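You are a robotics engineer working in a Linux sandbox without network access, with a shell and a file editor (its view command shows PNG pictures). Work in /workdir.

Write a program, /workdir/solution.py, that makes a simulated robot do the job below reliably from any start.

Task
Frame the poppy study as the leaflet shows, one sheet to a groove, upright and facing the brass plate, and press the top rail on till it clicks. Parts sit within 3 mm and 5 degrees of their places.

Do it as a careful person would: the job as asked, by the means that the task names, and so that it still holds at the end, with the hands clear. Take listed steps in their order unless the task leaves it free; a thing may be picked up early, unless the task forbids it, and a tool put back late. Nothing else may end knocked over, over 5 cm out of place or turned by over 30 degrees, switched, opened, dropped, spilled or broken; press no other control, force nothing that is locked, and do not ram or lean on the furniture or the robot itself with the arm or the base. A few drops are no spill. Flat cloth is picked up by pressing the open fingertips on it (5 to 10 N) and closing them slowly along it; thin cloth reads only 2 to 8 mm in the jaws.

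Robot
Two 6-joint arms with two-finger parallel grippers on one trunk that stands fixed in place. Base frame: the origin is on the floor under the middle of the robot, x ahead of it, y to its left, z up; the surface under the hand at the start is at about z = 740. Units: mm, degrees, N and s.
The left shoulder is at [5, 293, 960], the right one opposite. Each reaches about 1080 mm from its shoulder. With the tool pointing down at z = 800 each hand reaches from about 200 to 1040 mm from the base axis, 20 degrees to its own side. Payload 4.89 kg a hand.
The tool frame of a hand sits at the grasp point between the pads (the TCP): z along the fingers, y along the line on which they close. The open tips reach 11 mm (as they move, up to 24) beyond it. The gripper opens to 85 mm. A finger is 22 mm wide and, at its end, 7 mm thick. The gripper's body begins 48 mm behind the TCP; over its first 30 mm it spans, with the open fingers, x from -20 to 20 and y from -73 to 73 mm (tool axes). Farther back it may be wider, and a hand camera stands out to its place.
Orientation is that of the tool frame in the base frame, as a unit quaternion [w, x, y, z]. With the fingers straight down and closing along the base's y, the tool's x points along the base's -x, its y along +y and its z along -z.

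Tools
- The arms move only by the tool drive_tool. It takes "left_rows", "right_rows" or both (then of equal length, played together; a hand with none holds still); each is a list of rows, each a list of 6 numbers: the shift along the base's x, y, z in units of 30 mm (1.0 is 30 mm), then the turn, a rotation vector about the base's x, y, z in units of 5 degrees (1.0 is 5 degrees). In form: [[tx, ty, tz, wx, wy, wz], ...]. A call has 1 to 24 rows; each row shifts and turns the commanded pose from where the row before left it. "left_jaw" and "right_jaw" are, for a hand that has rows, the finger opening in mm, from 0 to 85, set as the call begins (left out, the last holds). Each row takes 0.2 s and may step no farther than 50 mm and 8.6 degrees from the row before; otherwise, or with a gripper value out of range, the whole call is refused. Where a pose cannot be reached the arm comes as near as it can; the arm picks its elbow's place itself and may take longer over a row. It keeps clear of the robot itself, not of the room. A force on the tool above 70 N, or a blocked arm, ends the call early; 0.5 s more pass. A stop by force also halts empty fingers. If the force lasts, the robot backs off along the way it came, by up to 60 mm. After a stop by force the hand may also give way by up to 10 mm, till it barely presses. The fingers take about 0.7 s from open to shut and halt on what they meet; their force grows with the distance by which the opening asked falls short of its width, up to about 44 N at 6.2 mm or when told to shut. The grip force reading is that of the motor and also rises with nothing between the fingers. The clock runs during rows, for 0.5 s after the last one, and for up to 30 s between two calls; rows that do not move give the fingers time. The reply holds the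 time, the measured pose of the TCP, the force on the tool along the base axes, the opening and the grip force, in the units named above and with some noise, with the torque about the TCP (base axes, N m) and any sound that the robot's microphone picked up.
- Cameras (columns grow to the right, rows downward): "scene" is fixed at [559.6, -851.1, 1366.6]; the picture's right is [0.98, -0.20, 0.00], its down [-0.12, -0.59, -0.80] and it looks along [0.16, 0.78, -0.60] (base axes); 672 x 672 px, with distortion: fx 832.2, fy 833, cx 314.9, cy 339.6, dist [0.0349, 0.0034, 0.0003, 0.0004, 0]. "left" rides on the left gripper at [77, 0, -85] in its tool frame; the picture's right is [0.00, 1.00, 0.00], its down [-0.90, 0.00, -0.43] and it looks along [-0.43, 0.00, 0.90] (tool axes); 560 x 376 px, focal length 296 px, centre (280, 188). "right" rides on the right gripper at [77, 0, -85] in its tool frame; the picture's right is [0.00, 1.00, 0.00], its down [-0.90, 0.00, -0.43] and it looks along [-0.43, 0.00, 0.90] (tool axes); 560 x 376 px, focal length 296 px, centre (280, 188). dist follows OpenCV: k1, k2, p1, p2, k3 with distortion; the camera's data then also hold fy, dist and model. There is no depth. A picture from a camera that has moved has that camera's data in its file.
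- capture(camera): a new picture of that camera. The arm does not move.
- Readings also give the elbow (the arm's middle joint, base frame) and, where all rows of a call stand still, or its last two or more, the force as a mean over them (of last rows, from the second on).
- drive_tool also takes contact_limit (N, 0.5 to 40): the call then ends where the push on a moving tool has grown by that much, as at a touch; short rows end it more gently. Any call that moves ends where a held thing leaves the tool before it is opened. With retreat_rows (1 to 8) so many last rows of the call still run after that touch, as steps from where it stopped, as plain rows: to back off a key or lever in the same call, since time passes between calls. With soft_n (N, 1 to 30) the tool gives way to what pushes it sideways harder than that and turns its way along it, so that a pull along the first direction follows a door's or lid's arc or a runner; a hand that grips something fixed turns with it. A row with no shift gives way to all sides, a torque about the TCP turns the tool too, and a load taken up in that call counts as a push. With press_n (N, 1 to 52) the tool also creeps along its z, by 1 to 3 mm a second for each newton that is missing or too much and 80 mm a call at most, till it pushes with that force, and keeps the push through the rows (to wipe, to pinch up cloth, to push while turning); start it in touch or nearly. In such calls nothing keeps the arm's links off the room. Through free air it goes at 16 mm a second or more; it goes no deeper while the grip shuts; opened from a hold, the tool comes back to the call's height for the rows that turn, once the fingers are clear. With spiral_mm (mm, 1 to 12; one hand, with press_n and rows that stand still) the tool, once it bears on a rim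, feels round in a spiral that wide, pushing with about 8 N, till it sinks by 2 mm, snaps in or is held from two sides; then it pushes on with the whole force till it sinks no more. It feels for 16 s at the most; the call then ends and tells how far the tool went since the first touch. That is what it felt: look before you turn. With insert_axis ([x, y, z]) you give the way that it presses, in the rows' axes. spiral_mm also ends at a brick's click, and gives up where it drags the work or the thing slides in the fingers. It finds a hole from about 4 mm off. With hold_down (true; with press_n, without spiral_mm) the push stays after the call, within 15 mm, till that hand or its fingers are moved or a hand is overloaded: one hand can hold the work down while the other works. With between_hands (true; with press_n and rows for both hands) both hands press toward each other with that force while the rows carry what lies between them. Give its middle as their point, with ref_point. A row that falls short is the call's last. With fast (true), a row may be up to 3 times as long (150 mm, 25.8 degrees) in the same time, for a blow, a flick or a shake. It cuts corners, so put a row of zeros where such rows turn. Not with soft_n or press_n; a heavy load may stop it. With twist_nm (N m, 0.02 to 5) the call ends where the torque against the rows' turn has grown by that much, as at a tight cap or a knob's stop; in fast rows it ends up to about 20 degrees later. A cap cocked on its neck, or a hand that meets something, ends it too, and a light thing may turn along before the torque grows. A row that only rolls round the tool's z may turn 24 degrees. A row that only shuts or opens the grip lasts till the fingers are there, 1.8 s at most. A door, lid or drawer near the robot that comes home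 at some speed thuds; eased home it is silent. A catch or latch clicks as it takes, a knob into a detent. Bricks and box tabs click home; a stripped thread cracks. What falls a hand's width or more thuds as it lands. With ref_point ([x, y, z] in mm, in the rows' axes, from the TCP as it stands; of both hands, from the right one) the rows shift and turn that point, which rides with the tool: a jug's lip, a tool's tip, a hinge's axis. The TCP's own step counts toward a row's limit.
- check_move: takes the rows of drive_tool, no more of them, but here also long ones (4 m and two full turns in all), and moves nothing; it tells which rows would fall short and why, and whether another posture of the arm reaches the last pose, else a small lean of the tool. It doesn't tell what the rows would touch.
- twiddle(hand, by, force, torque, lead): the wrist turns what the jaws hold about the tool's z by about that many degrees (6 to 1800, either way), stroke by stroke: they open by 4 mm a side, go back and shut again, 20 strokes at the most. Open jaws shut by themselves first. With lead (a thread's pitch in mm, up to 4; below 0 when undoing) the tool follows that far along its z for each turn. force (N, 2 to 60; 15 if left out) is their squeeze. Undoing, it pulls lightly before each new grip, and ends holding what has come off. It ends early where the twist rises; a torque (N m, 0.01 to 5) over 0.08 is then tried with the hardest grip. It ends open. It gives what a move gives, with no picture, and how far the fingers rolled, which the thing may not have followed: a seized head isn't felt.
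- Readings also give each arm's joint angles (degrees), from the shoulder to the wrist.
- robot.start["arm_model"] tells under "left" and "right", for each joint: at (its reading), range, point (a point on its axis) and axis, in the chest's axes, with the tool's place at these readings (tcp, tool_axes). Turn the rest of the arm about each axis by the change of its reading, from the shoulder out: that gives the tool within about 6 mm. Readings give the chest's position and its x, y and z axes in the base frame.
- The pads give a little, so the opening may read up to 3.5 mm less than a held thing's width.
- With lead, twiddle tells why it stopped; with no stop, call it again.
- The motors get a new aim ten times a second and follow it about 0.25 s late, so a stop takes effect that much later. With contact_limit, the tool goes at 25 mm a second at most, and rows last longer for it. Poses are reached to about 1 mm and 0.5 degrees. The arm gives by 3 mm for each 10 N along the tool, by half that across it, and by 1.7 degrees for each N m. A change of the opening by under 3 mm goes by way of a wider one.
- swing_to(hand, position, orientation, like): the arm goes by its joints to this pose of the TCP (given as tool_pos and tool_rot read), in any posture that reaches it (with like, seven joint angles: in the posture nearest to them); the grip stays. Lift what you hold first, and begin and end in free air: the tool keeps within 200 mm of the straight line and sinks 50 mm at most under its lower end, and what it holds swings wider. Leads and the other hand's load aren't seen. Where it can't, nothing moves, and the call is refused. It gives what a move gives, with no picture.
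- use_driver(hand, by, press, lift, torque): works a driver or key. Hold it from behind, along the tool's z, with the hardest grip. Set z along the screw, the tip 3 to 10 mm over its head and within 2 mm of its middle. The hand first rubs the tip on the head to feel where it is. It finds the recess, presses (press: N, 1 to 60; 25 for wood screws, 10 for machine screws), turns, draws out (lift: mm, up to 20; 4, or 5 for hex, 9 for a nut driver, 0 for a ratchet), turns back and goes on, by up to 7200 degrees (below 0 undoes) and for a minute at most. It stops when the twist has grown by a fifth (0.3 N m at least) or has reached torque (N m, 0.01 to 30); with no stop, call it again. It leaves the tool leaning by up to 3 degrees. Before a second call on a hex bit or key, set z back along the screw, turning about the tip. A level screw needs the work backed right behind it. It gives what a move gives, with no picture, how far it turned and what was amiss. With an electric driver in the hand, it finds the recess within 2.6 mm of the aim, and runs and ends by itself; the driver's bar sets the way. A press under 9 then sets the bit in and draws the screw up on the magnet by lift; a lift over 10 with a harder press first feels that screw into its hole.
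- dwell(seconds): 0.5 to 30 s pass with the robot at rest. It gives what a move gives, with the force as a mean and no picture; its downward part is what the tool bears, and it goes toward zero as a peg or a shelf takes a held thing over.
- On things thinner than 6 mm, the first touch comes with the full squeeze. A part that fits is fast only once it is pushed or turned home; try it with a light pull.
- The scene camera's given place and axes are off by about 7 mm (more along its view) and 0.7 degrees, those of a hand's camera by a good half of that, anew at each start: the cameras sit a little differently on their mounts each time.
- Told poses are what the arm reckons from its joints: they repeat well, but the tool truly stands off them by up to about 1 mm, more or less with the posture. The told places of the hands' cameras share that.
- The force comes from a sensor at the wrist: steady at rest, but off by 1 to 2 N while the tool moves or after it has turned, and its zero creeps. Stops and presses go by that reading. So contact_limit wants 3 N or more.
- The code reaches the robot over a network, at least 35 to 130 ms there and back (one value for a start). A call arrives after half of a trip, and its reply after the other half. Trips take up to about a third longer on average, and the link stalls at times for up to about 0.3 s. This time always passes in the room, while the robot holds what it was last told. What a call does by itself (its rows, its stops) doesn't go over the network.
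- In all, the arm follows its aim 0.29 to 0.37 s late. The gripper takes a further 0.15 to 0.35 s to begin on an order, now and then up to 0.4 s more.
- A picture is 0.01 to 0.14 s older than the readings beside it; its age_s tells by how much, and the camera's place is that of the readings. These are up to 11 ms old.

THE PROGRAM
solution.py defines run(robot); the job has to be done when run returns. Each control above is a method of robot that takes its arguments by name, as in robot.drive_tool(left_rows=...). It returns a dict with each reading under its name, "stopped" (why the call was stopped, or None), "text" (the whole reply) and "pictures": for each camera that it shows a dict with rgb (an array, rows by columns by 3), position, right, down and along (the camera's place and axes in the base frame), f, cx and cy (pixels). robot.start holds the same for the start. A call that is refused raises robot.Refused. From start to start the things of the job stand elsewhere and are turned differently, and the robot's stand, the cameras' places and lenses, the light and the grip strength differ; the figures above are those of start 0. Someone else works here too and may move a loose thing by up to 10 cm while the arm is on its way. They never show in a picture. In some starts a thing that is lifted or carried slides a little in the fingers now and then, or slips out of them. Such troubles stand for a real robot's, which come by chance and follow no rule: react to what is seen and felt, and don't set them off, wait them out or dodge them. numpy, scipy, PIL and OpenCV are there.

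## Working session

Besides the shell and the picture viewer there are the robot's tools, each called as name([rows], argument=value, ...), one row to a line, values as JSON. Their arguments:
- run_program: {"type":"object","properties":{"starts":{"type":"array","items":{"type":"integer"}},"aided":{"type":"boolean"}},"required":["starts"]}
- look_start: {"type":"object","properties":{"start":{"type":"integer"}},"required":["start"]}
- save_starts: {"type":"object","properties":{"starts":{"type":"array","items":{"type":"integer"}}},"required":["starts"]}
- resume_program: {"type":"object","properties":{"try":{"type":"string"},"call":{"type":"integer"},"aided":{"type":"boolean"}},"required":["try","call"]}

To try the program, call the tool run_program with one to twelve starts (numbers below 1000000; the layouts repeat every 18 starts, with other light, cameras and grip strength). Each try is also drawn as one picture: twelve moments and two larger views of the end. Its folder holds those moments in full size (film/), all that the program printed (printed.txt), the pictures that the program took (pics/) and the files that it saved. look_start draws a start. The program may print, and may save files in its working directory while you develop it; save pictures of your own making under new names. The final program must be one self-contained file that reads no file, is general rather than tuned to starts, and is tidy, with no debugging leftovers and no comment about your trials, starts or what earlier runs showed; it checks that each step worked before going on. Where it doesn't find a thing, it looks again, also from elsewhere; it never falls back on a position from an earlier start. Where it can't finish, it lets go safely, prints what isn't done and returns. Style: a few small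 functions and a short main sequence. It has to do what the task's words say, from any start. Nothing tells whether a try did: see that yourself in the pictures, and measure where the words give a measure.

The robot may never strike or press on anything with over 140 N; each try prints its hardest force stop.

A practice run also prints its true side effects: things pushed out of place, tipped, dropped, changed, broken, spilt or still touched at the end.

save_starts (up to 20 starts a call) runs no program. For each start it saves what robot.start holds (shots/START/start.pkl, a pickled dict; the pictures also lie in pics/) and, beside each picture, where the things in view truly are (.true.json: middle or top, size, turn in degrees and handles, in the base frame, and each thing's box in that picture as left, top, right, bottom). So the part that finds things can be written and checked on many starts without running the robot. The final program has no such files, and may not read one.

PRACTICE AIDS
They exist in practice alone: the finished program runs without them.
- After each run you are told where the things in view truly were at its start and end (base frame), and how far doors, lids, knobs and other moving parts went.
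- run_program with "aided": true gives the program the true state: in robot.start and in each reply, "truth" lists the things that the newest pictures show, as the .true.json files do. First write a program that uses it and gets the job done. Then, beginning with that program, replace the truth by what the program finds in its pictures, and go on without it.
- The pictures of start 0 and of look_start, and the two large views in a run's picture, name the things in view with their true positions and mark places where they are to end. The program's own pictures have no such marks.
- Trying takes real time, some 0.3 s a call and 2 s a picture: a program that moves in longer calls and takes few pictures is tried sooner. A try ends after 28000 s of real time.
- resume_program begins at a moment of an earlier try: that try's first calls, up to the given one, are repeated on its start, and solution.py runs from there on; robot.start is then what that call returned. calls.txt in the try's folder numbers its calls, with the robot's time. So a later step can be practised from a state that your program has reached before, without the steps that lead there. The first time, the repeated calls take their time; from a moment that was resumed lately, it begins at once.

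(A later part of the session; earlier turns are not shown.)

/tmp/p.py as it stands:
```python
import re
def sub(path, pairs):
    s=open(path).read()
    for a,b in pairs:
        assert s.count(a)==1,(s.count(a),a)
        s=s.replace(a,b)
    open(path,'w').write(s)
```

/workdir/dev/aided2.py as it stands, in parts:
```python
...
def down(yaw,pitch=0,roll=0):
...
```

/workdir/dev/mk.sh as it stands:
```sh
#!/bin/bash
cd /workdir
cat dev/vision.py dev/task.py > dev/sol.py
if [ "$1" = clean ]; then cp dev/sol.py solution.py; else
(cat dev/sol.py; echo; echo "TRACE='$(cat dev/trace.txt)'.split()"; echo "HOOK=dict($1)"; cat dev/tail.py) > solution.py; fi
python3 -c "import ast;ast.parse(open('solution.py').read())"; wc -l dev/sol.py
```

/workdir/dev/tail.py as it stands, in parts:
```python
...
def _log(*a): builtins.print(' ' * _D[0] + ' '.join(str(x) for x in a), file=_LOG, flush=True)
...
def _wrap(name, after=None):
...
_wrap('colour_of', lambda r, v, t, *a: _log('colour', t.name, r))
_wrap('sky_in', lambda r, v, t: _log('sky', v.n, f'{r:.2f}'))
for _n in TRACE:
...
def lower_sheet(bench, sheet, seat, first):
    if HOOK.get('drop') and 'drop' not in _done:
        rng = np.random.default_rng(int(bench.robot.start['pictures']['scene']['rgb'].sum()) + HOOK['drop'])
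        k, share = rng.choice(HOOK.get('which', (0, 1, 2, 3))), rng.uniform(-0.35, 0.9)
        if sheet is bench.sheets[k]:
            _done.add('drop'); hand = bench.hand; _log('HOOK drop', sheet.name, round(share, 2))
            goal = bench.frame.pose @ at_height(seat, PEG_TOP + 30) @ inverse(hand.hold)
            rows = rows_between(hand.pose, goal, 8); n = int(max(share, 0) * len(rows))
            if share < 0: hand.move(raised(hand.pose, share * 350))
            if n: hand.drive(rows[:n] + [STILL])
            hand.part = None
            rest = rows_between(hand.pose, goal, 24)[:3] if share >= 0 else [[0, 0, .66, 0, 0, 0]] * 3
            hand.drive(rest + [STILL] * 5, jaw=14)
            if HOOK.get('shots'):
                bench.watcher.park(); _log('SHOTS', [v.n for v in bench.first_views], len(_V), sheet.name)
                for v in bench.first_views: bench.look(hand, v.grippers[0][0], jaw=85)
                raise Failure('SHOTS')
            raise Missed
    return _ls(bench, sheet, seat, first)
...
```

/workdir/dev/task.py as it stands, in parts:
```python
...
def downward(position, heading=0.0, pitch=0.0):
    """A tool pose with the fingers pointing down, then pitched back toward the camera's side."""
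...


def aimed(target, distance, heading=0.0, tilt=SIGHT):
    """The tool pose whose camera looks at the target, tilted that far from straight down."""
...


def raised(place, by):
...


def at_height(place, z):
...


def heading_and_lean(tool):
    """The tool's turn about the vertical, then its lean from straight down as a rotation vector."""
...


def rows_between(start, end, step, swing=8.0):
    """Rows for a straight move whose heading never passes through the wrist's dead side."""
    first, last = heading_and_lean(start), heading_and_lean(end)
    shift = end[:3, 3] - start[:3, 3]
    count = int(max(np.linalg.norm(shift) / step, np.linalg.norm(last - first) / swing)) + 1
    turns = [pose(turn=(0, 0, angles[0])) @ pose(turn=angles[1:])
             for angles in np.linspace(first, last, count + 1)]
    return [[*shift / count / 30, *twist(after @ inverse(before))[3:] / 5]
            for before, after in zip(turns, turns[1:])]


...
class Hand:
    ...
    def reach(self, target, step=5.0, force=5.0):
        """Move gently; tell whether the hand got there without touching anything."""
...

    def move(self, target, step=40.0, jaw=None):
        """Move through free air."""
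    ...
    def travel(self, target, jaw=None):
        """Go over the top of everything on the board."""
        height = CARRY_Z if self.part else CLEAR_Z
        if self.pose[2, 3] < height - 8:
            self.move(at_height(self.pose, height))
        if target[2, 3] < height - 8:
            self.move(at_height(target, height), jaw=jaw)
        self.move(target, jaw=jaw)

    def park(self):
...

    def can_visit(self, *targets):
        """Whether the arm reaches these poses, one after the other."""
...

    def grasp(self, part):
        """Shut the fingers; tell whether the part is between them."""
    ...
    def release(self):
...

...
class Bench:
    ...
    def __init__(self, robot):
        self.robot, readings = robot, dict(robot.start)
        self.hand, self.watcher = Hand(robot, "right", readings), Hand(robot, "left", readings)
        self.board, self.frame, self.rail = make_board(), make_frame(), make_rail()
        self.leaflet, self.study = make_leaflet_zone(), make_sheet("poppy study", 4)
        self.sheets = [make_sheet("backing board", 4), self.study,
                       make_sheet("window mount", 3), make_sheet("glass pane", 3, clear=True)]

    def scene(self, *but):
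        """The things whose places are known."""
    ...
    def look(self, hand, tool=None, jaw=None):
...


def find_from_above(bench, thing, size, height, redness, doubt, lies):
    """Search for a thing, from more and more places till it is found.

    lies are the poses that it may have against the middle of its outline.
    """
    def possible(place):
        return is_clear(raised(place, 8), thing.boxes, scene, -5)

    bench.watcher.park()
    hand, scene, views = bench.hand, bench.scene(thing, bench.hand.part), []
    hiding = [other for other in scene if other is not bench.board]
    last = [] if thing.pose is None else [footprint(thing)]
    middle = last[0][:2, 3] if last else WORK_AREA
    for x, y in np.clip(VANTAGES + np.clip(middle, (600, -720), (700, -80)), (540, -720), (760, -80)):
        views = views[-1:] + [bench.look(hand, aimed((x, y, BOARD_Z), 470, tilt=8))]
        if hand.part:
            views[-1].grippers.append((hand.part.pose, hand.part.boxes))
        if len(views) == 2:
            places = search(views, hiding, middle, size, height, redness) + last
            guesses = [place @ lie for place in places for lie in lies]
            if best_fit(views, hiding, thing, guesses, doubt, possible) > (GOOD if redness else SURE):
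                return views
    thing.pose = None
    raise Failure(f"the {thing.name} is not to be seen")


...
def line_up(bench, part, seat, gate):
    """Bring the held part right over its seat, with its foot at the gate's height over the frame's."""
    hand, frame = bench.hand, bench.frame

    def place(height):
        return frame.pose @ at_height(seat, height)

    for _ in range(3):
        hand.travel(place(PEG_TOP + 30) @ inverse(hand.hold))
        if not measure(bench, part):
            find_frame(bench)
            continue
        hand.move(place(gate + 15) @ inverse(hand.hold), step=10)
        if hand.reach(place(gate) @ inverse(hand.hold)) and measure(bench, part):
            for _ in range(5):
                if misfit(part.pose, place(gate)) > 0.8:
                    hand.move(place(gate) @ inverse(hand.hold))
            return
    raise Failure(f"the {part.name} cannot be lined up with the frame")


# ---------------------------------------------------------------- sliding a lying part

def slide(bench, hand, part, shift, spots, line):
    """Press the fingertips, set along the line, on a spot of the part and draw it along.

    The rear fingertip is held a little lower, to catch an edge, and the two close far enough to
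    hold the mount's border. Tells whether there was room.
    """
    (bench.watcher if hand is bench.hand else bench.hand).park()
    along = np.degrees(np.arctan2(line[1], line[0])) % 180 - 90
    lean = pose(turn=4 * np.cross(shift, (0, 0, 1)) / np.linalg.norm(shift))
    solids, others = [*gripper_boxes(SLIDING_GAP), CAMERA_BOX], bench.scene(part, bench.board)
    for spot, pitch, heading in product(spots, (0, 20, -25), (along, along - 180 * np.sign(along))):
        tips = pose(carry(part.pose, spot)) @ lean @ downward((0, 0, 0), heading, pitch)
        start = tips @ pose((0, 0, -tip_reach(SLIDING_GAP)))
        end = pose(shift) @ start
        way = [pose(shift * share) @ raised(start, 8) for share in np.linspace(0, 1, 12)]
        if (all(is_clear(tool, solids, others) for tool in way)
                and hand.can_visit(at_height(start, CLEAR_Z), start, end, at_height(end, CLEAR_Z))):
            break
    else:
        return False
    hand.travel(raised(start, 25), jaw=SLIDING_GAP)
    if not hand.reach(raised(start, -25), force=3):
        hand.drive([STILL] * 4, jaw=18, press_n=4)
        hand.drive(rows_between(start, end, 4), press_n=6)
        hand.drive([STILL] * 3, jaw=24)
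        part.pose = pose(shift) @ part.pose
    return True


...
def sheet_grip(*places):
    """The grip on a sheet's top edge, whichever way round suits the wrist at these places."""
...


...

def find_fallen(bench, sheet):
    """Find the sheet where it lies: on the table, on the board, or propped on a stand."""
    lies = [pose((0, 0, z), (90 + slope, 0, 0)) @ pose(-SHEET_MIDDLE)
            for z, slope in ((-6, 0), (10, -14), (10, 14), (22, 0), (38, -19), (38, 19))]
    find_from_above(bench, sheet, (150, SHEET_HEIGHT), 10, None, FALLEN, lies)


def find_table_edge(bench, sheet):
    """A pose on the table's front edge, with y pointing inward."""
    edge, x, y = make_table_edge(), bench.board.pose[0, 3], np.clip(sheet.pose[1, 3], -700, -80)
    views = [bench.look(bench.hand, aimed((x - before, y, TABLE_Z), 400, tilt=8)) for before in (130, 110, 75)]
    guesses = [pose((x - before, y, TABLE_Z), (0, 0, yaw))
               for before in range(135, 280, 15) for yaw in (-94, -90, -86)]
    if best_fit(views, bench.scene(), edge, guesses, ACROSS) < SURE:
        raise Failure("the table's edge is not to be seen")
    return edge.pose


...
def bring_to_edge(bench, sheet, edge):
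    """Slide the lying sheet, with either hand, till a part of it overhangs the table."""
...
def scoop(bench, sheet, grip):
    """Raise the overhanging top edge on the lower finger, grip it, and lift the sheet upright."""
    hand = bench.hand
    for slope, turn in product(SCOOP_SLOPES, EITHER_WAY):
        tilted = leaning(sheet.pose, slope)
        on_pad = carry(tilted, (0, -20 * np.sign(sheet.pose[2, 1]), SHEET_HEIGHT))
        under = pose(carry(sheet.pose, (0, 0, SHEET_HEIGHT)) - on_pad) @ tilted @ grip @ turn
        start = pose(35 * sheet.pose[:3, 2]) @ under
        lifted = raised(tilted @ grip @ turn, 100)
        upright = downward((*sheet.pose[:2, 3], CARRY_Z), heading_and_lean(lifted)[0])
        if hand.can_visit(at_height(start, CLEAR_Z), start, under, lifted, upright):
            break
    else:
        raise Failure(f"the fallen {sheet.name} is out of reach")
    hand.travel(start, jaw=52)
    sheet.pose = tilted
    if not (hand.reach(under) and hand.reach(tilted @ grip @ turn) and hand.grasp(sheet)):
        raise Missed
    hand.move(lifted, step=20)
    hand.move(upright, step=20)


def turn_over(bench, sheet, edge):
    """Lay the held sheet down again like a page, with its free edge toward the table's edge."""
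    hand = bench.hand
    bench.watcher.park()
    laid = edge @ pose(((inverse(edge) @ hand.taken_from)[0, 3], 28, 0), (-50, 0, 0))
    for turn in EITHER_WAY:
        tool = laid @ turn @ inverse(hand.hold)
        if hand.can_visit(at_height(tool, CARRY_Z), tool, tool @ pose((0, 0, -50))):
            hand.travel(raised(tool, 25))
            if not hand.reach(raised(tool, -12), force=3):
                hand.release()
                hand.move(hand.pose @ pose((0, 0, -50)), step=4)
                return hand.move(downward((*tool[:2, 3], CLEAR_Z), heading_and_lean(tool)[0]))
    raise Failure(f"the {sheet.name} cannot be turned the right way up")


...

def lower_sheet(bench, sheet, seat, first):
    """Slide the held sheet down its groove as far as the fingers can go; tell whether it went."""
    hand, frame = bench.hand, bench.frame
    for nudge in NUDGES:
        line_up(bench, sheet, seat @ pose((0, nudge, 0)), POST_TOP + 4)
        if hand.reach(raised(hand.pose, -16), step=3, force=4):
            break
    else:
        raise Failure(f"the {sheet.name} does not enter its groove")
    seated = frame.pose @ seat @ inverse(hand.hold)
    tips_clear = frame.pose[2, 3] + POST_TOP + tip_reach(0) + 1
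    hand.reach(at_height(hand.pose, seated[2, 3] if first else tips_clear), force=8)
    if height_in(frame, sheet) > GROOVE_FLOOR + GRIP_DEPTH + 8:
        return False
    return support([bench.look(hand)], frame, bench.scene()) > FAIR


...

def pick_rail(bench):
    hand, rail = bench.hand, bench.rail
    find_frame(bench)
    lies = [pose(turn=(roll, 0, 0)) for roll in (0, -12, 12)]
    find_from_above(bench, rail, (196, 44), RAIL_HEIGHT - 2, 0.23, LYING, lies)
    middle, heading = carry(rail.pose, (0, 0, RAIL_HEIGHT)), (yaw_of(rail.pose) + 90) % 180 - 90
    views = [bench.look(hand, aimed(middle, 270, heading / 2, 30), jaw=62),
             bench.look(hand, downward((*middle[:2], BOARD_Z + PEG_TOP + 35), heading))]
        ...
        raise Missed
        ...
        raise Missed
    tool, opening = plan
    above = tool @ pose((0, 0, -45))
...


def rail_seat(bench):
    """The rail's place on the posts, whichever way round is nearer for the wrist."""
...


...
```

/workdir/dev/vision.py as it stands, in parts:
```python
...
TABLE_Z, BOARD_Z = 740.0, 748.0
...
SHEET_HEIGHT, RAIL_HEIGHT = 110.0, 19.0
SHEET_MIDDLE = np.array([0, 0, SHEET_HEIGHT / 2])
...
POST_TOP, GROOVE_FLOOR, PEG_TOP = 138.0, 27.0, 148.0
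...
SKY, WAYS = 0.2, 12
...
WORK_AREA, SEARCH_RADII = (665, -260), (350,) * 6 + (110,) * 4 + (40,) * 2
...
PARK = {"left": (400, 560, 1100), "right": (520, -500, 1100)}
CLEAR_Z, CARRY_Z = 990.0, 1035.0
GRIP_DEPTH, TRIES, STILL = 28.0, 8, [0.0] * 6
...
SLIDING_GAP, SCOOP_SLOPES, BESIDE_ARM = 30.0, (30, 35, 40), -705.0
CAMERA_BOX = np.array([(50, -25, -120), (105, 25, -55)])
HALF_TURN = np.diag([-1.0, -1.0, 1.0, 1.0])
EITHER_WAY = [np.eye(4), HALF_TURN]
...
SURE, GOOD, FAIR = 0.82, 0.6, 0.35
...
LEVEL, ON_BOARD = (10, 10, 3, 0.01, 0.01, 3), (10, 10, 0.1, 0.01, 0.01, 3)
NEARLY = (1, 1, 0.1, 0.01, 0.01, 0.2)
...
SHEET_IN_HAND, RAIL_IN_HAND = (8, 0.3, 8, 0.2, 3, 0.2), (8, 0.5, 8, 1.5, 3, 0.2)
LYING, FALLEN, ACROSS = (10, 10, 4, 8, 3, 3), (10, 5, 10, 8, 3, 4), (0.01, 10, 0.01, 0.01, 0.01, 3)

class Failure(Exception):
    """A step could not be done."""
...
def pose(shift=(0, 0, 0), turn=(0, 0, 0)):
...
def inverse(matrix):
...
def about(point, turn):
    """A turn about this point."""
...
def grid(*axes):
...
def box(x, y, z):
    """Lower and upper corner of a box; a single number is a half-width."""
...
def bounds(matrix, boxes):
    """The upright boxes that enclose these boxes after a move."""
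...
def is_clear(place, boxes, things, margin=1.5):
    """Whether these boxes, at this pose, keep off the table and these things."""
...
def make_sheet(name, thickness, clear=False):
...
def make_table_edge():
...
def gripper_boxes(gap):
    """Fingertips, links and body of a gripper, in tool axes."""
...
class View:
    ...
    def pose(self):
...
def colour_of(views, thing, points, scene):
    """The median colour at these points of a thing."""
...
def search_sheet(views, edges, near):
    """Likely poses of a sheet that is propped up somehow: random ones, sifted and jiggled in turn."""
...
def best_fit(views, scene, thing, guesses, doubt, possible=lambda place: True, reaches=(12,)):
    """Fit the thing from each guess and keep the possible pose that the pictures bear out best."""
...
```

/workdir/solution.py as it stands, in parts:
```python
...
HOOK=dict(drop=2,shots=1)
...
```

```bash
cd /workdir && cat > /tmp/e.py <<'E'
exec(open('/tmp/p.py').read())
s=open('dev/task.py').read()
def between(a,b):
    return s[s.index(a):s.index(b)]
sub('dev/vision.py',[('LYING, FALLEN, ACROSS = (10, 10, 4, 8, 3, 3), (10, 5, 10, 8, 3, 4), (0.01, 10, 0.01, 0.01, 0.01, 3)',
'''LYING, FALLEN, PROPPED = (10, 10, 4, 8, 3, 3), (10, 5, 10, 8, 3, 4), (5, 5, 5, 4, 4, 4)
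ACROSS = (0.01, 10, 0.01, 0.01, 0.01, 3)'''),
('''CLEAR_Z, CARRY_Z = 990.0, 1035.0''','''CLEAR_Z, CARRY_Z, OVER_PEGS = 990.0, 1035.0, PEG_TOP + 30''')])
sub('dev/task.py',[
('''def rows_between(''','''def straightened(tool, z):
    """The tool's pose when it has gone to this height and points straight down."""
    return downward((*tool[:2, 3], z), heading_and_lean(tool)[0])


def rows_between('''),
('''        height = CARRY_Z if self.part else CLEAR_Z
''','''        height = BOARD_Z + OVER_PEGS + self.hold[2, 3] if self.part else CLEAR_Z
'''),
('''hand.travel(place(PEG_TOP + 30) @''','''hand.travel(place(OVER_PEGS) @'''),
('''(GOOD if redness else SURE)''','''(GOOD if doubt is LEVEL else SURE)'''),
('''                       make_sheet("window mount", 3), make_sheet("glass pane", 3, clear=True)]
''','''                       make_sheet("window mount", 3), make_sheet("glass pane", 3, clear=True)]
        self.first_views = []
'''),
('''    for spot, pitch, heading in product(spots, (0, 20, -25), (along, along - 180 * np.sign(along))):
''','''    headings = np.clip((along, along - 180 * np.sign(along)), -175, 175)
    for spot, pitch, heading in product(spots, (0, 20, -25), headings):
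'''),
('''# ---------------------------------------------------------------- sliding a lying part
''','''# ---------------------------------------------------------------- taking and sliding a loose part

def take(bench, part, tool, opening):
    """Come at the part along the fingers, check that it is still there, and grip it."""
    hand = bench.hand
    hand.travel(tool @ pose((0, 0, -45)), jaw=opening)
    still_there = best_fit([bench.look(hand)], bench.scene(), part, [part.pose], NEARLY) > FAIR
    if not (still_there and hand.reach(tool) and hand.grasp(part)):
        raise Missed

'''),
(between('def find_fallen','def find_table_edge'),'''def find_propped(bench, sheet):
    """Take the first pictures again; tell whether the sheet now stands propped against something."""
    def apart(place):
        return is_clear(place @ pose(SHEET_MIDDLE), [box(1, 1, 1)], scene, 6)

    scene, last_seen = bench.scene(sheet), sheet.pose
    views = [bench.look(bench.hand, before.grippers[0][0], jaw=85) for before in bench.first_views]
    guesses = search_sheet(views, list(map(new_edges, views, bench.first_views)), last_seen[:2, 3])
    if best_fit(views, scene, sheet, guesses, PROPPED, apart, (4,)) < SURE:
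        sheet.pose = last_seen
        return False
    return abs(sheet.pose[2, 1]) < 0.8


def pluck(bench, sheet, seat):
    """Take a propped sheet by its upper long edge, as deep and as centrally as there is room."""
    hand = bench.hand
    if sheet.pose[2, 2] < 0:
        sheet.pose = sheet.pose @ about(SHEET_MIDDLE, (0, 180, 0))
    grip = sheet_grip(sheet.pose, bench.frame.pose @ seat)
    for along, rise, opening, turn in product((0, -25, 25, -45, 45), (0, 9, 17), (38, 18), EITHER_WAY):
        tool = sheet.pose @ pose((along, 0, rise)) @ grip @ turn
        way = [at_height(tool, CARRY_Z + 35), straightened(tool, CARRY_Z + 35)]
        if (tool[2, 2] < -0.5 and is_clear(tool, [*gripper_boxes(opening), CAMERA_BOX], bench.scene(sheet))
                and hand.can_visit(way[0], tool @ pose((0, 0, -45)), tool, *way)):
            take(bench, sheet, tool, opening)
            for place in way:
                hand.move(place, step=20)
            return
    raise Failure(f"there is no room to grip the fallen {sheet.name}")


def find_lying(bench, sheet):
    """Find the sheet where it lies: on the table, on the board, or across a stand."""
    lies = [pose((0, 0, z), (90 + slope, 0, 0)) @ pose(-SHEET_MIDDLE)
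            for z, slope in ((-6, 0), (10, -14), (10, 14), (22, 0), (38, -19), (38, 19))]
    find_from_above(bench, sheet, (150, SHEET_HEIGHT), 10, None, FALLEN, lies)


'''),
('''def find_table_edge(bench, sheet):
    """A pose on the table's front edge, with y pointing inward."""
    edge, x, y = make_table_edge(), bench.board.pose[0, 3], np.clip(sheet.pose[1, 3], -700, -80)
''','''def find_table_edge(bench, y):
    """A pose on the table's front edge at this y, with its own y axis pointing inward."""
    edge, x = make_table_edge(), bench.board.pose[0, 3]
'''),
('''        find_fallen(bench, sheet)
    raise''','''        find_lying(bench, sheet)
    raise'''),
('''        upright = downward((*sheet.pose[:2, 3], CARRY_Z), heading_and_lean(lifted)[0])
''','''        upright = pose((*(sheet.pose - lifted)[:2, 3], 0)) @ straightened(lifted, CARRY_Z)
'''),
(between('def turn_over','def lower_sheet'),'''def pick_lying(bench, sheet, seat):
    """Slide a lying sheet to the table's edge and take it up there."""
    find_lying(bench, sheet)
    edge = find_table_edge(bench, np.clip(sheet.pose[1, 3], -700, -80))
    bring_to_edge(bench, sheet, edge)
    if abs(sheet.pose[:3, 2] @ edge[:3, 1]) < 0.75:
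        raise Failure(f"the fallen {sheet.name} lies crosswise")
    if sheet.pose[:3, 2] @ edge[:3, 1] > 0:
        sheet.pose = sheet.pose @ about(SHEET_MIDDLE, (0, 180, 0))
    scoop(bench, sheet, pose((0, 0, -6)) @ sheet_grip(bench.frame.pose @ seat))


def turn_over(bench, sheet):
    """Lay the held sheet down like a page, with its free edge toward the table's edge."""
    hand = bench.hand
    bench.watcher.park()
    edge = find_table_edge(bench, min(BESIDE_ARM - 15, bench.board.pose[1, 3] - 395))
    for turn in EITHER_WAY:
        tool = edge @ pose((0, 28, 0), (-50, 0, 0)) @ turn @ inverse(hand.hold)
        if hand.can_visit(at_height(tool, CARRY_Z), tool, tool @ pose((0, 0, -50))):
            hand.travel(raised(tool, 25))
            if not hand.reach(raised(tool, -12), force=3):
                hand.release()
                hand.move(hand.pose @ pose((0, 0, -50)), step=4)
                return hand.move(straightened(tool, CLEAR_Z))
    raise Failure(f"the {sheet.name} cannot be turned the right way up")


def sky_shown(bench, study):
    """Show the held study to the left camera: how much bluer its upper part looks than its lower."""
    hand = bench.hand
    hand.travel(at_height(pose((*WORK_AREA, 0), (0, 0, -90)) @ inverse(hand.hold), CARRY_Z))
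    view = bench.look(bench.watcher, aimed((*WORK_AREA, 940), 330, -25, 55))
    upper, lower = (colour_of([view], study, grid(range(-60, 61, 5), (0,), (z - 6, z, z + 6)), [])
                    for z in (92, 18))
    return np.log(upper[2] / upper[1] * lower[1] / lower[2])


def pick_fallen(bench, sheet, seat):
    """Take up a fallen sheet. Only the study has a face, whose back is plain, and a right way up."""
    (pluck if find_propped(bench, sheet) else pick_lying)(bench, sheet, seat)
    if sheet is bench.study:
        if abs(sky := sky_shown(bench, sheet)) < SKY:
            bench.hand.hold = bench.hand.hold @ HALF_TURN
            sky = sky_shown(bench, sheet)
        if sky < SKY:
            turn_over(bench, sheet)
            raise Missed


'''),
(between('''    tool, opening = plan''','def rail_seat'),'''    take(bench, rail, *plan)
    lift_rail(bench)


'''),
('''def pick_rail(bench):''','''def lift_rail(bench):
    """Lift the rail away from the table's edge, on as low a slant toward the frame as has room."""
    hand, rail = bench.hand, bench.rail
    solids = [*gripper_boxes(rail.width), CAMERA_BOX, *bounds(hand.hold, rail.boxes)]
    for share in (0.6, 0.45, 0.3, 0):
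        shift = np.r_[(bench.frame.pose - rail.pose)[:2, 3] * share, 170]
        if all(is_clear(pose(shift * k) @ hand.pose, solids, bench.scene(rail), 8)
               for k in np.linspace(0.08, 1, 13)):
            break
    hand.move(pose(shift) @ hand.pose, step=20)


def pick_rail(bench):'''),
])
sub('dev/tail.py',[('''_wrap('sky_in', lambda r, v, t: _log('sky', v.n, f'{r:.2f}'))''','''_wrap('sky_shown', lambda r, v, t: _log('sky', f'{r:.2f}'))'''),
("rng.uniform(-0.35, 0.9)","rng.uniform(HOOK.get('lo', -0.35), 0.9)")])
E
python3 /tmp/e.py && echo "survey name_sheets measure line_up pick_from_stand pick_fallen slide scoop turn_over find_table_edge make_room lower_sheet feel_seated frame_sheet pick_rail press_rail fit_rail find_board find_frame find_lying find_propped pluck take lift_rail" > dev/trace.txt && dev/mk.sh "drop=1,short=1" && python3 -m pyflakes dev/sol.py
```

```text
1233 dev/sol.py
python3.13: No module named pyflakes
```

run_program(starts=[0,1,2,3,4,7,8,10], aided=true)

```text
start 0: the program ran to its end; ended at 215 s after 117 calls; force stops 0; side effects: none; picture: runs/047_start0/film.png
truly, at the start (base frame, mm): box frame middle [722.0, -228.0, 822.0], turned -89.0 degrees; glass pane middle [634.0, -24.0, 803.0], turned -89.0 degrees; window mount middle [753.0, -433.0, 803.0], turned -89.0 degrees; poppy study middle [640.0, -434.0, 803.0], turned -89.0 degrees; backing board middle [744.0, -23.0, 803.0], turned -89.0 degrees; top rail middle [602.0, -230.0, 757.0], turned -89.0 degrees; framing board middle [682.0, -229.0, 753.0], turned -89.0 degrees; yellow painting shirt middle [671.0, 385.0, 764.0], its own corners (two of the hem, then the upper outer ends) [[647.0, 412.0, 741.0], [634.0, 364.0, 742.0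], [696.0, 294.0, 741.0], [576.0, 463.0, 743.0]], the middle of its top edge [674.0, 426.0, 741.0], 25% lying open
truly, at the end (base frame, mm): box frame middle [722.0, -228.0, 822.0], turned -89.0 degrees; glass pane middle [634.0, -24.0, 803.0], turned -89.0 degrees; window mount middle [717.0, -229.0, 830.0], turned -89.0 degrees; poppy study middle [727.0, -228.0, 830.0], turned -89.0 degrees; backing board middle [735.0, -228.0, 830.0], turned -89.0 degrees; top rail middle [602.0, -230.0, 757.0], turned -89.0 degrees; framing board middle [682.0, -229.0, 753.0], turned -89.0 degrees; frame leaflet middle [987.0, -190.0, 873.0], turned -85.0 degrees
Stopped: RECOVERED. Not fitted: window mount, glass pane, top rail.

start 1: the program ran to its end; ended at 195 s after 107 calls; force stops 0; side effects: none; picture: runs/047_start1/film.png
truly, at the start (base frame, mm): box frame middle [724.0, -197.0, 822.0], turned -85.0 degrees; glass pane middle [620.0, -1.0, 803.0], turned -85.0 degrees; window mount middle [772.0, -398.0, 803.0], turned -85.0 degrees; poppy study middle [659.0, -409.0, 803.0], turned -85.0 degrees; backing board middle [730.0, 10.0, 803.0], turned -85.0 degrees; top rail middle [541.0, -205.0, 755.0], turned 92.0 degrees
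truly, at the end (base frame, mm): box frame middle [724.0, -197.0, 822.0], turned -85.0 degrees; glass pane middle [620.0, -1.0, 803.0], turned -85.0 degrees; window mount middle [772.0, -398.0, 803.0], turned -85.0 degrees; poppy study middle [729.0, -197.0, 830.0], turned -85.0 degrees; backing board middle [737.0, -196.0, 830.0], turned -85.0 degrees; top rail middle [541.0, -205.0, 755.0], turned 92.0 degrees; framing board middle [684.0, -200.0, 753.0], turned -85.0 degrees; frame leaflet middle [997.0, -252.0, 873.0], turned -89.0 degrees
Stopped: RECOVERED. Not fitted: poppy study, window mount, glass pane, top rail.

start 2: the program ran to its end; ended at 296 s after 160 calls; force stops 0; side effects: none; picture: runs/047_start2/film.png
truly, at the start (base frame, mm): box frame middle [767.0, -309.0, 822.0], turned -91.0 degrees; glass pane middle [686.0, -103.0, 803.0], turned -91.0 degrees; window mount middle [793.0, -514.0, 803.0], turned -91.0 degrees; poppy study middle [679.0, -513.0, 803.0], turned -91.0 degrees; backing board middle [796.0, -104.0, 803.0], turned -91.0 degrees; top rail middle [624.0, -83.0, 757.0], turned 79.0 degrees; framing board middle [727.0, -308.0, 753.0], turned -91.0 degrees
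truly, at the end (base frame, mm): box frame middle [767.0, -309.0, 822.0], turned -91.0 degrees; glass pane middle [686.0, -103.0, 803.0], turned -91.0 degrees; window mount middle [762.0, -309.0, 830.0], turned -91.0 degrees; poppy study middle [772.0, -309.0, 830.0], turned -91.0 degrees; backing board middle [781.0, -309.0, 830.0], turned -91.0 degrees; top rail middle [624.0, -83.0, 757.0], turned 79.0 degrees; framing board middle [727.0, -308.0, 753.0], turned -91.0 degrees; frame leaflet middle [1036.0, -385.0, 873.0], turned -85.0 degrees
Stopped: RECOVERED. Not fitted: window mount, glass pane, top rail.

start 3: the program ran to its end; ended at 141 s after 75 calls; force stops 0; side effects: none; picture: runs/047_start3/film.png
truly, at the start (base frame, mm): box frame middle [722.0, -250.0, 822.0], turned -90.0 degrees; glass pane middle [637.0, -45.0, 803.0], turned -90.0 degrees; window mount middle [751.0, -455.0, 803.0], turned -90.0 degrees; poppy study middle [637.0, -455.0, 803.0], turned -90.0 degrees; backing board middle [747.0, -45.0, 803.0], turned -90.0 degrees; top rail middle [585.0, -265.0, 757.0], turned -61.0 degrees; framing board middle [682.0, -250.0, 753.0], turned -90.0 degrees; yellow painting shirt middle [671.0, 385.0, 764.0], its own corners (two of the hem, then the upper outer ends) [[647.0, 412.0, 741.0], [634.0, 364.0, 742.0], [696.0, 294.0, 741.0], [576.0, 463.0, 743.0]], the middle of its top edge [674.0, 426.0, 741.0], 25% lying open
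truly, at the end (base frame, mm): box frame middle [722.0, -250.0, 822.0], turned -90.0 degrees; glass pane middle [637.0, -45.0, 803.0], turned -90.0 degrees; window mount middle [751.0, -455.0, 803.0], turned -90.0 degrees; poppy study middle [637.0, -455.0, 803.0], turned -90.0 degrees; backing board middle [736.0, -250.0, 830.0], turned 90.0 degrees; top rail middle [585.0, -265.0, 757.0], turned -61.0 degrees; framing board middle [682.0, -250.0, 753.0], turned -90.0 degrees; frame leaflet middle [972.0, -361.0, 873.0], turned -91.0 degrees
Stopped: RECOVERED. Not fitted: backing board, poppy study, window mount, glass pane, top rail.

start 4: the program ran to its end; ended at 193 s after 104 calls; force stops 0; side effects: none; picture: runs/047_start4/film.png
truly, at the start (base frame, mm): box frame middle [727.0, -276.0, 822.0], turned -88.0 degrees; glass pane middle [635.0, -74.0, 803.0], turned -88.0 degrees; window mount middle [762.0, -480.0, 803.0], turned -88.0 degrees; poppy study middle [649.0, -484.0, 803.0], turned -88.0 degrees; backing board middle [745.0, -70.0, 803.0], turned -88.0 degrees; top rail middle [607.0, -280.0, 757.0], turned -88.0 degrees; framing board middle [687.0, -277.0, 753.0], turned -88.0 degrees
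truly, at the end (base frame, mm): box frame middle [727.0, -276.0, 822.0], turned -88.0 degrees; glass pane middle [635.0, -74.0, 803.0], turned -88.0 degrees; window mount middle [762.0, -480.0, 803.0], turned -88.0 degrees; poppy study middle [731.0, -276.0, 830.0], turned -88.0 degrees; backing board middle [741.0, -276.0, 830.0], turned -88.0 degrees; top rail middle [607.0, -280.0, 757.0], turned -88.0 degrees; framing board middle [687.0, -277.0, 753.0], turned -88.0 degrees; frame leaflet middle [974.0, -304.0, 873.0], turned -93.0 degrees
Stopped: RECOVERED. Not fitted: poppy study, window mount, glass pane, top rail.

start 7: the program ran to its end; ended at 318 s after 171 calls; force stops 0; side effects: none; picture: runs/047_start7/film.png
truly, at the start (base frame, mm): box frame middle [772.0, -250.0, 822.0], turned -90.0 degrees; glass pane middle [687.0, -45.0, 803.0], turned -90.0 degrees; window mount middle [801.0, -455.0, 803.0], turned -90.0 degrees; poppy study middle [687.0, -455.0, 803.0], turned -90.0 degrees; backing board middle [797.0, -45.0, 803.0], turned -90.0 degrees; top rail middle [612.0, -182.0, 757.0], turned -70.0 degrees; framing board middle [732.0, -250.0, 753.0], turned -90.0 degrees
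truly, at the end (base frame, mm): box frame middle [772.0, -250.0, 822.0], turned -90.0 degrees; glass pane middle [758.0, -249.0, 830.0], turned 90.0 degrees; window mount middle [767.0, -249.0, 830.0], turned -90.0 degrees; poppy study middle [777.0, -250.0, 830.0], turned -90.0 degrees; backing board middle [786.0, -249.0, 830.0], turned -90.0 degrees; top rail middle [612.0, -182.0, 757.0], turned -70.0 degrees; framing board middle [732.0, -250.0, 753.0], turned -90.0 degrees; frame leaflet middle [1017.0, -295.0, 873.0], turned -99.0 degrees
Stopped: RECOVERED. Not fitted: glass pane, top rail.

start 8: the program ran to its end; ended at 453 s after 261 calls; force stops 0; side effects: none; picture: runs/047_start8/film.png
truly, at the start (base frame, mm): box frame middle [724.0, -307.0, 822.0], turned -90.0 degrees; glass pane middle [638.0, -103.0, 803.0], turned -90.0 degrees; window mount middle [755.0, -512.0, 803.0], turned -90.0 degrees; poppy study middle [641.0, -513.0, 803.0], turned -90.0 degrees; backing board middle [748.0, -102.0, 803.0], turned -90.0 degrees; top rail middle [563.0, -326.0, 757.0], turned -78.0 degrees
truly, at the end (base frame, mm): box frame middle [724.0, -307.0, 822.0], turned -90.0 degrees; glass pane middle [638.0, -103.0, 803.0], turned -90.0 degrees; window mount middle [653.0, -363.0, 775.0], turned -89.0 degrees; poppy study middle [729.0, -308.0, 830.0], turned -89.0 degrees; backing board middle [738.0, -308.0, 830.0], turned -90.0 degrees; top rail middle [563.0, -326.0, 757.0], turned -79.0 degrees; framing board middle [684.0, -308.0, 753.0], turned -90.0 degrees; frame leaflet middle [1004.0, -244.0, 873.0], turned -108.0 degrees
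Stopped: the fallen window mount cannot be slid to the table's edge. Not fitted: window mount, glass pane, top rail.

start 10: the program ran to its end; ended at 169 s after 91 calls; force stops 0; side effects: none; picture: runs/047_start10/film.png
truly, at the start (base frame, mm): box frame middle [718.0, -330.0, 822.0], turned -87.0 degrees; glass pane middle [624.0, -129.0, 803.0], turned -87.0 degrees; window mount middle [756.0, -533.0, 803.0], turned -87.0 degrees; poppy study middle [643.0, -538.0, 803.0], turned -87.0 degrees; backing board middle [734.0, -124.0, 803.0], turned -87.0 degrees; top rail middle [572.0, -249.0, 757.0], turned -93.0 degrees; framing board middle [678.0, -332.0, 753.0], turned -87.0 degrees
truly, at the end (base frame, mm): box frame middle [718.0, -330.0, 822.0], turned -87.0 degrees; glass pane middle [624.0, -129.0, 803.0], turned -87.0 degrees; window mount middle [756.0, -533.0, 803.0], turned -87.0 degrees; poppy study middle [706.0, -340.0, 900.0], turned -86.0 degrees; backing board middle [732.0, -329.0, 830.0], turned -88.0 degrees; top rail middle [572.0, -249.0, 757.0], turned -93.0 degrees; framing board middle [678.0, -332.0, 753.0], turned -87.0 degrees; frame leaflet middle [965.0, -373.0, 873.0], turned -88.0 degrees
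Stopped: the poppy study is not to be seen. Not fitted: poppy study, window mount, glass pane, top rail.
```

```bash
cd /workdir; ls; ls dev; cat dev/mk.sh; wc -l dev/*.py; python3 dev/fin.py 047
```

```text
dev
lib_explore.py
pics
runs
shots
solution.py
start0
v
aided1.py
aided2.py
ana1.py
col.py
dims.py
ev_measure.py
fin.py
g.py
geo1.py
geo2.py
h.py
m3.npy
mk.sh
sheet.py
sol.py
t1.py
t2.py
t3.py
t4.py
t5.py
t6.py
tail.py
task.py
task_v1.py
task_v2.py
task_v3.py
task_v4.py
trace.txt
vision.py
vision_v2.py
vision_v3.py
vision_v4.py
#!/bin/bash
cd /workdir
cat dev/vision.py dev/task.py > dev/sol.py
if [ "$1" = clean ]; then cp dev/sol.py solution.py; else
(cat dev/sol.py; echo; echo "TRACE='$(cat dev/trace.txt)'.split()"; echo "HOOK=dict($1)"; cat dev/tail.py) > solution.py; fi
python3 -c "import ast;ast.parse(open('solution.py').read())"; wc -l dev/sol.py
    87 dev/aided1.py
   120 dev/aided2.py
    22 dev/ana1.py
    16 dev/col.py
    51 dev/dims.py
    47 dev/ev_measure.py
    13 dev/fin.py
    30 dev/g.py
    45 dev/geo1.py
    17 dev/geo2.py
    24 dev/h.py
     9 dev/sheet.py
  1233 dev/sol.py
    17 dev/t1.py
     7 dev/t2.py
    23 dev/t3.py
    31 dev/t4.py
    19 dev/t5.py
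    37 dev/t6.py
   138 dev/tail.py
   756 dev/task.py
   441 dev/task_v1.py
   631 dev/task_v2.py
   655 dev/task_v3.py
   698 dev/task_v4.py
   477 dev/vision.py
   408 dev/vision_v2.py
   419 dev/vision_v3.py
   421 dev/vision_v4.py
  6892 total
047_start0 ba  0.2  13.0 z830 y0 t0 | po  0.1   5.0 z830 y0 t0 | wi  0.9  -5.0 z830 y0 t0 | gl -205.5 -84.4 z803 y0 t0 | to -0.1 -120.0 z757 y0 t0
047_start1 ba  0.1  13.0 z830 y0 t0 | po  0.4   5.0 z830 y0 t0 | wi 204.4  30.3 z803 y0 t4 | gl -204.3 -86.5 z803 y0 t0 | to -8.0 -183.0 z755 y177 t12 fallen1
047_start2 ba -0.2  14.0 z830 y0 t0 | po -0.1   5.0 z830 y0 t0 | wi  0.1  -5.0 z830 y0 t180 | gl -204.6 -84.6 z803 y0 t0 | to -223.5 -146.9 z757 y170 t0 missed2 fallen2
047_start3 ba  0.0  14.0 z830 y180 t0 | po 205.0 -85.0 z803 y0 t0 | wi 205.0  29.0 z803 y0 t4 | gl -205.0 -85.0 z803 y0 t0 | to 15.0 -137.0 z757 y29 t0 fallen1
047_start4 ba  0.5  14.0 z830 y0 t0 | po  0.1   4.0 z830 y0 t0 | wi 205.1  27.9 z803 y0 t4 | gl -205.1 -84.9 z803 y0 t0 | to -0.2 -120.1 z757 y0 t0 fallen1
047_start7 ba -1.0  14.0 z830 y0 t0 | po  0.0   5.0 z830 y0 t0 | wi -1.0  -5.0 z830 y0 t0 | gl -1.0 -14.0 z830 y180 t0 | to -68.0 -160.0 z757 y20 t0 fallen1
047_start8 ba  1.0  14.0 z830 y0 t0 | po  1.0   5.0 z830 y1 t0 | wi 56.0 -71.0 z775 y1 t117 | gl -204.0 -86.0 z803 y0 t0 | to 19.0 -161.0 z757 y11 t0 fallen1 reboard2
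047_start10 ba -0.3  14.0 z830 y-1 t0 | po  9.4 -12.5 z900 y1 t41 | wi 204.7  27.3 z803 y0 t4 | gl -205.6 -83.4 z803 y0 t0 | to -88.5 -141.6 z757 y-6 t0 fallen1 reboard3
```

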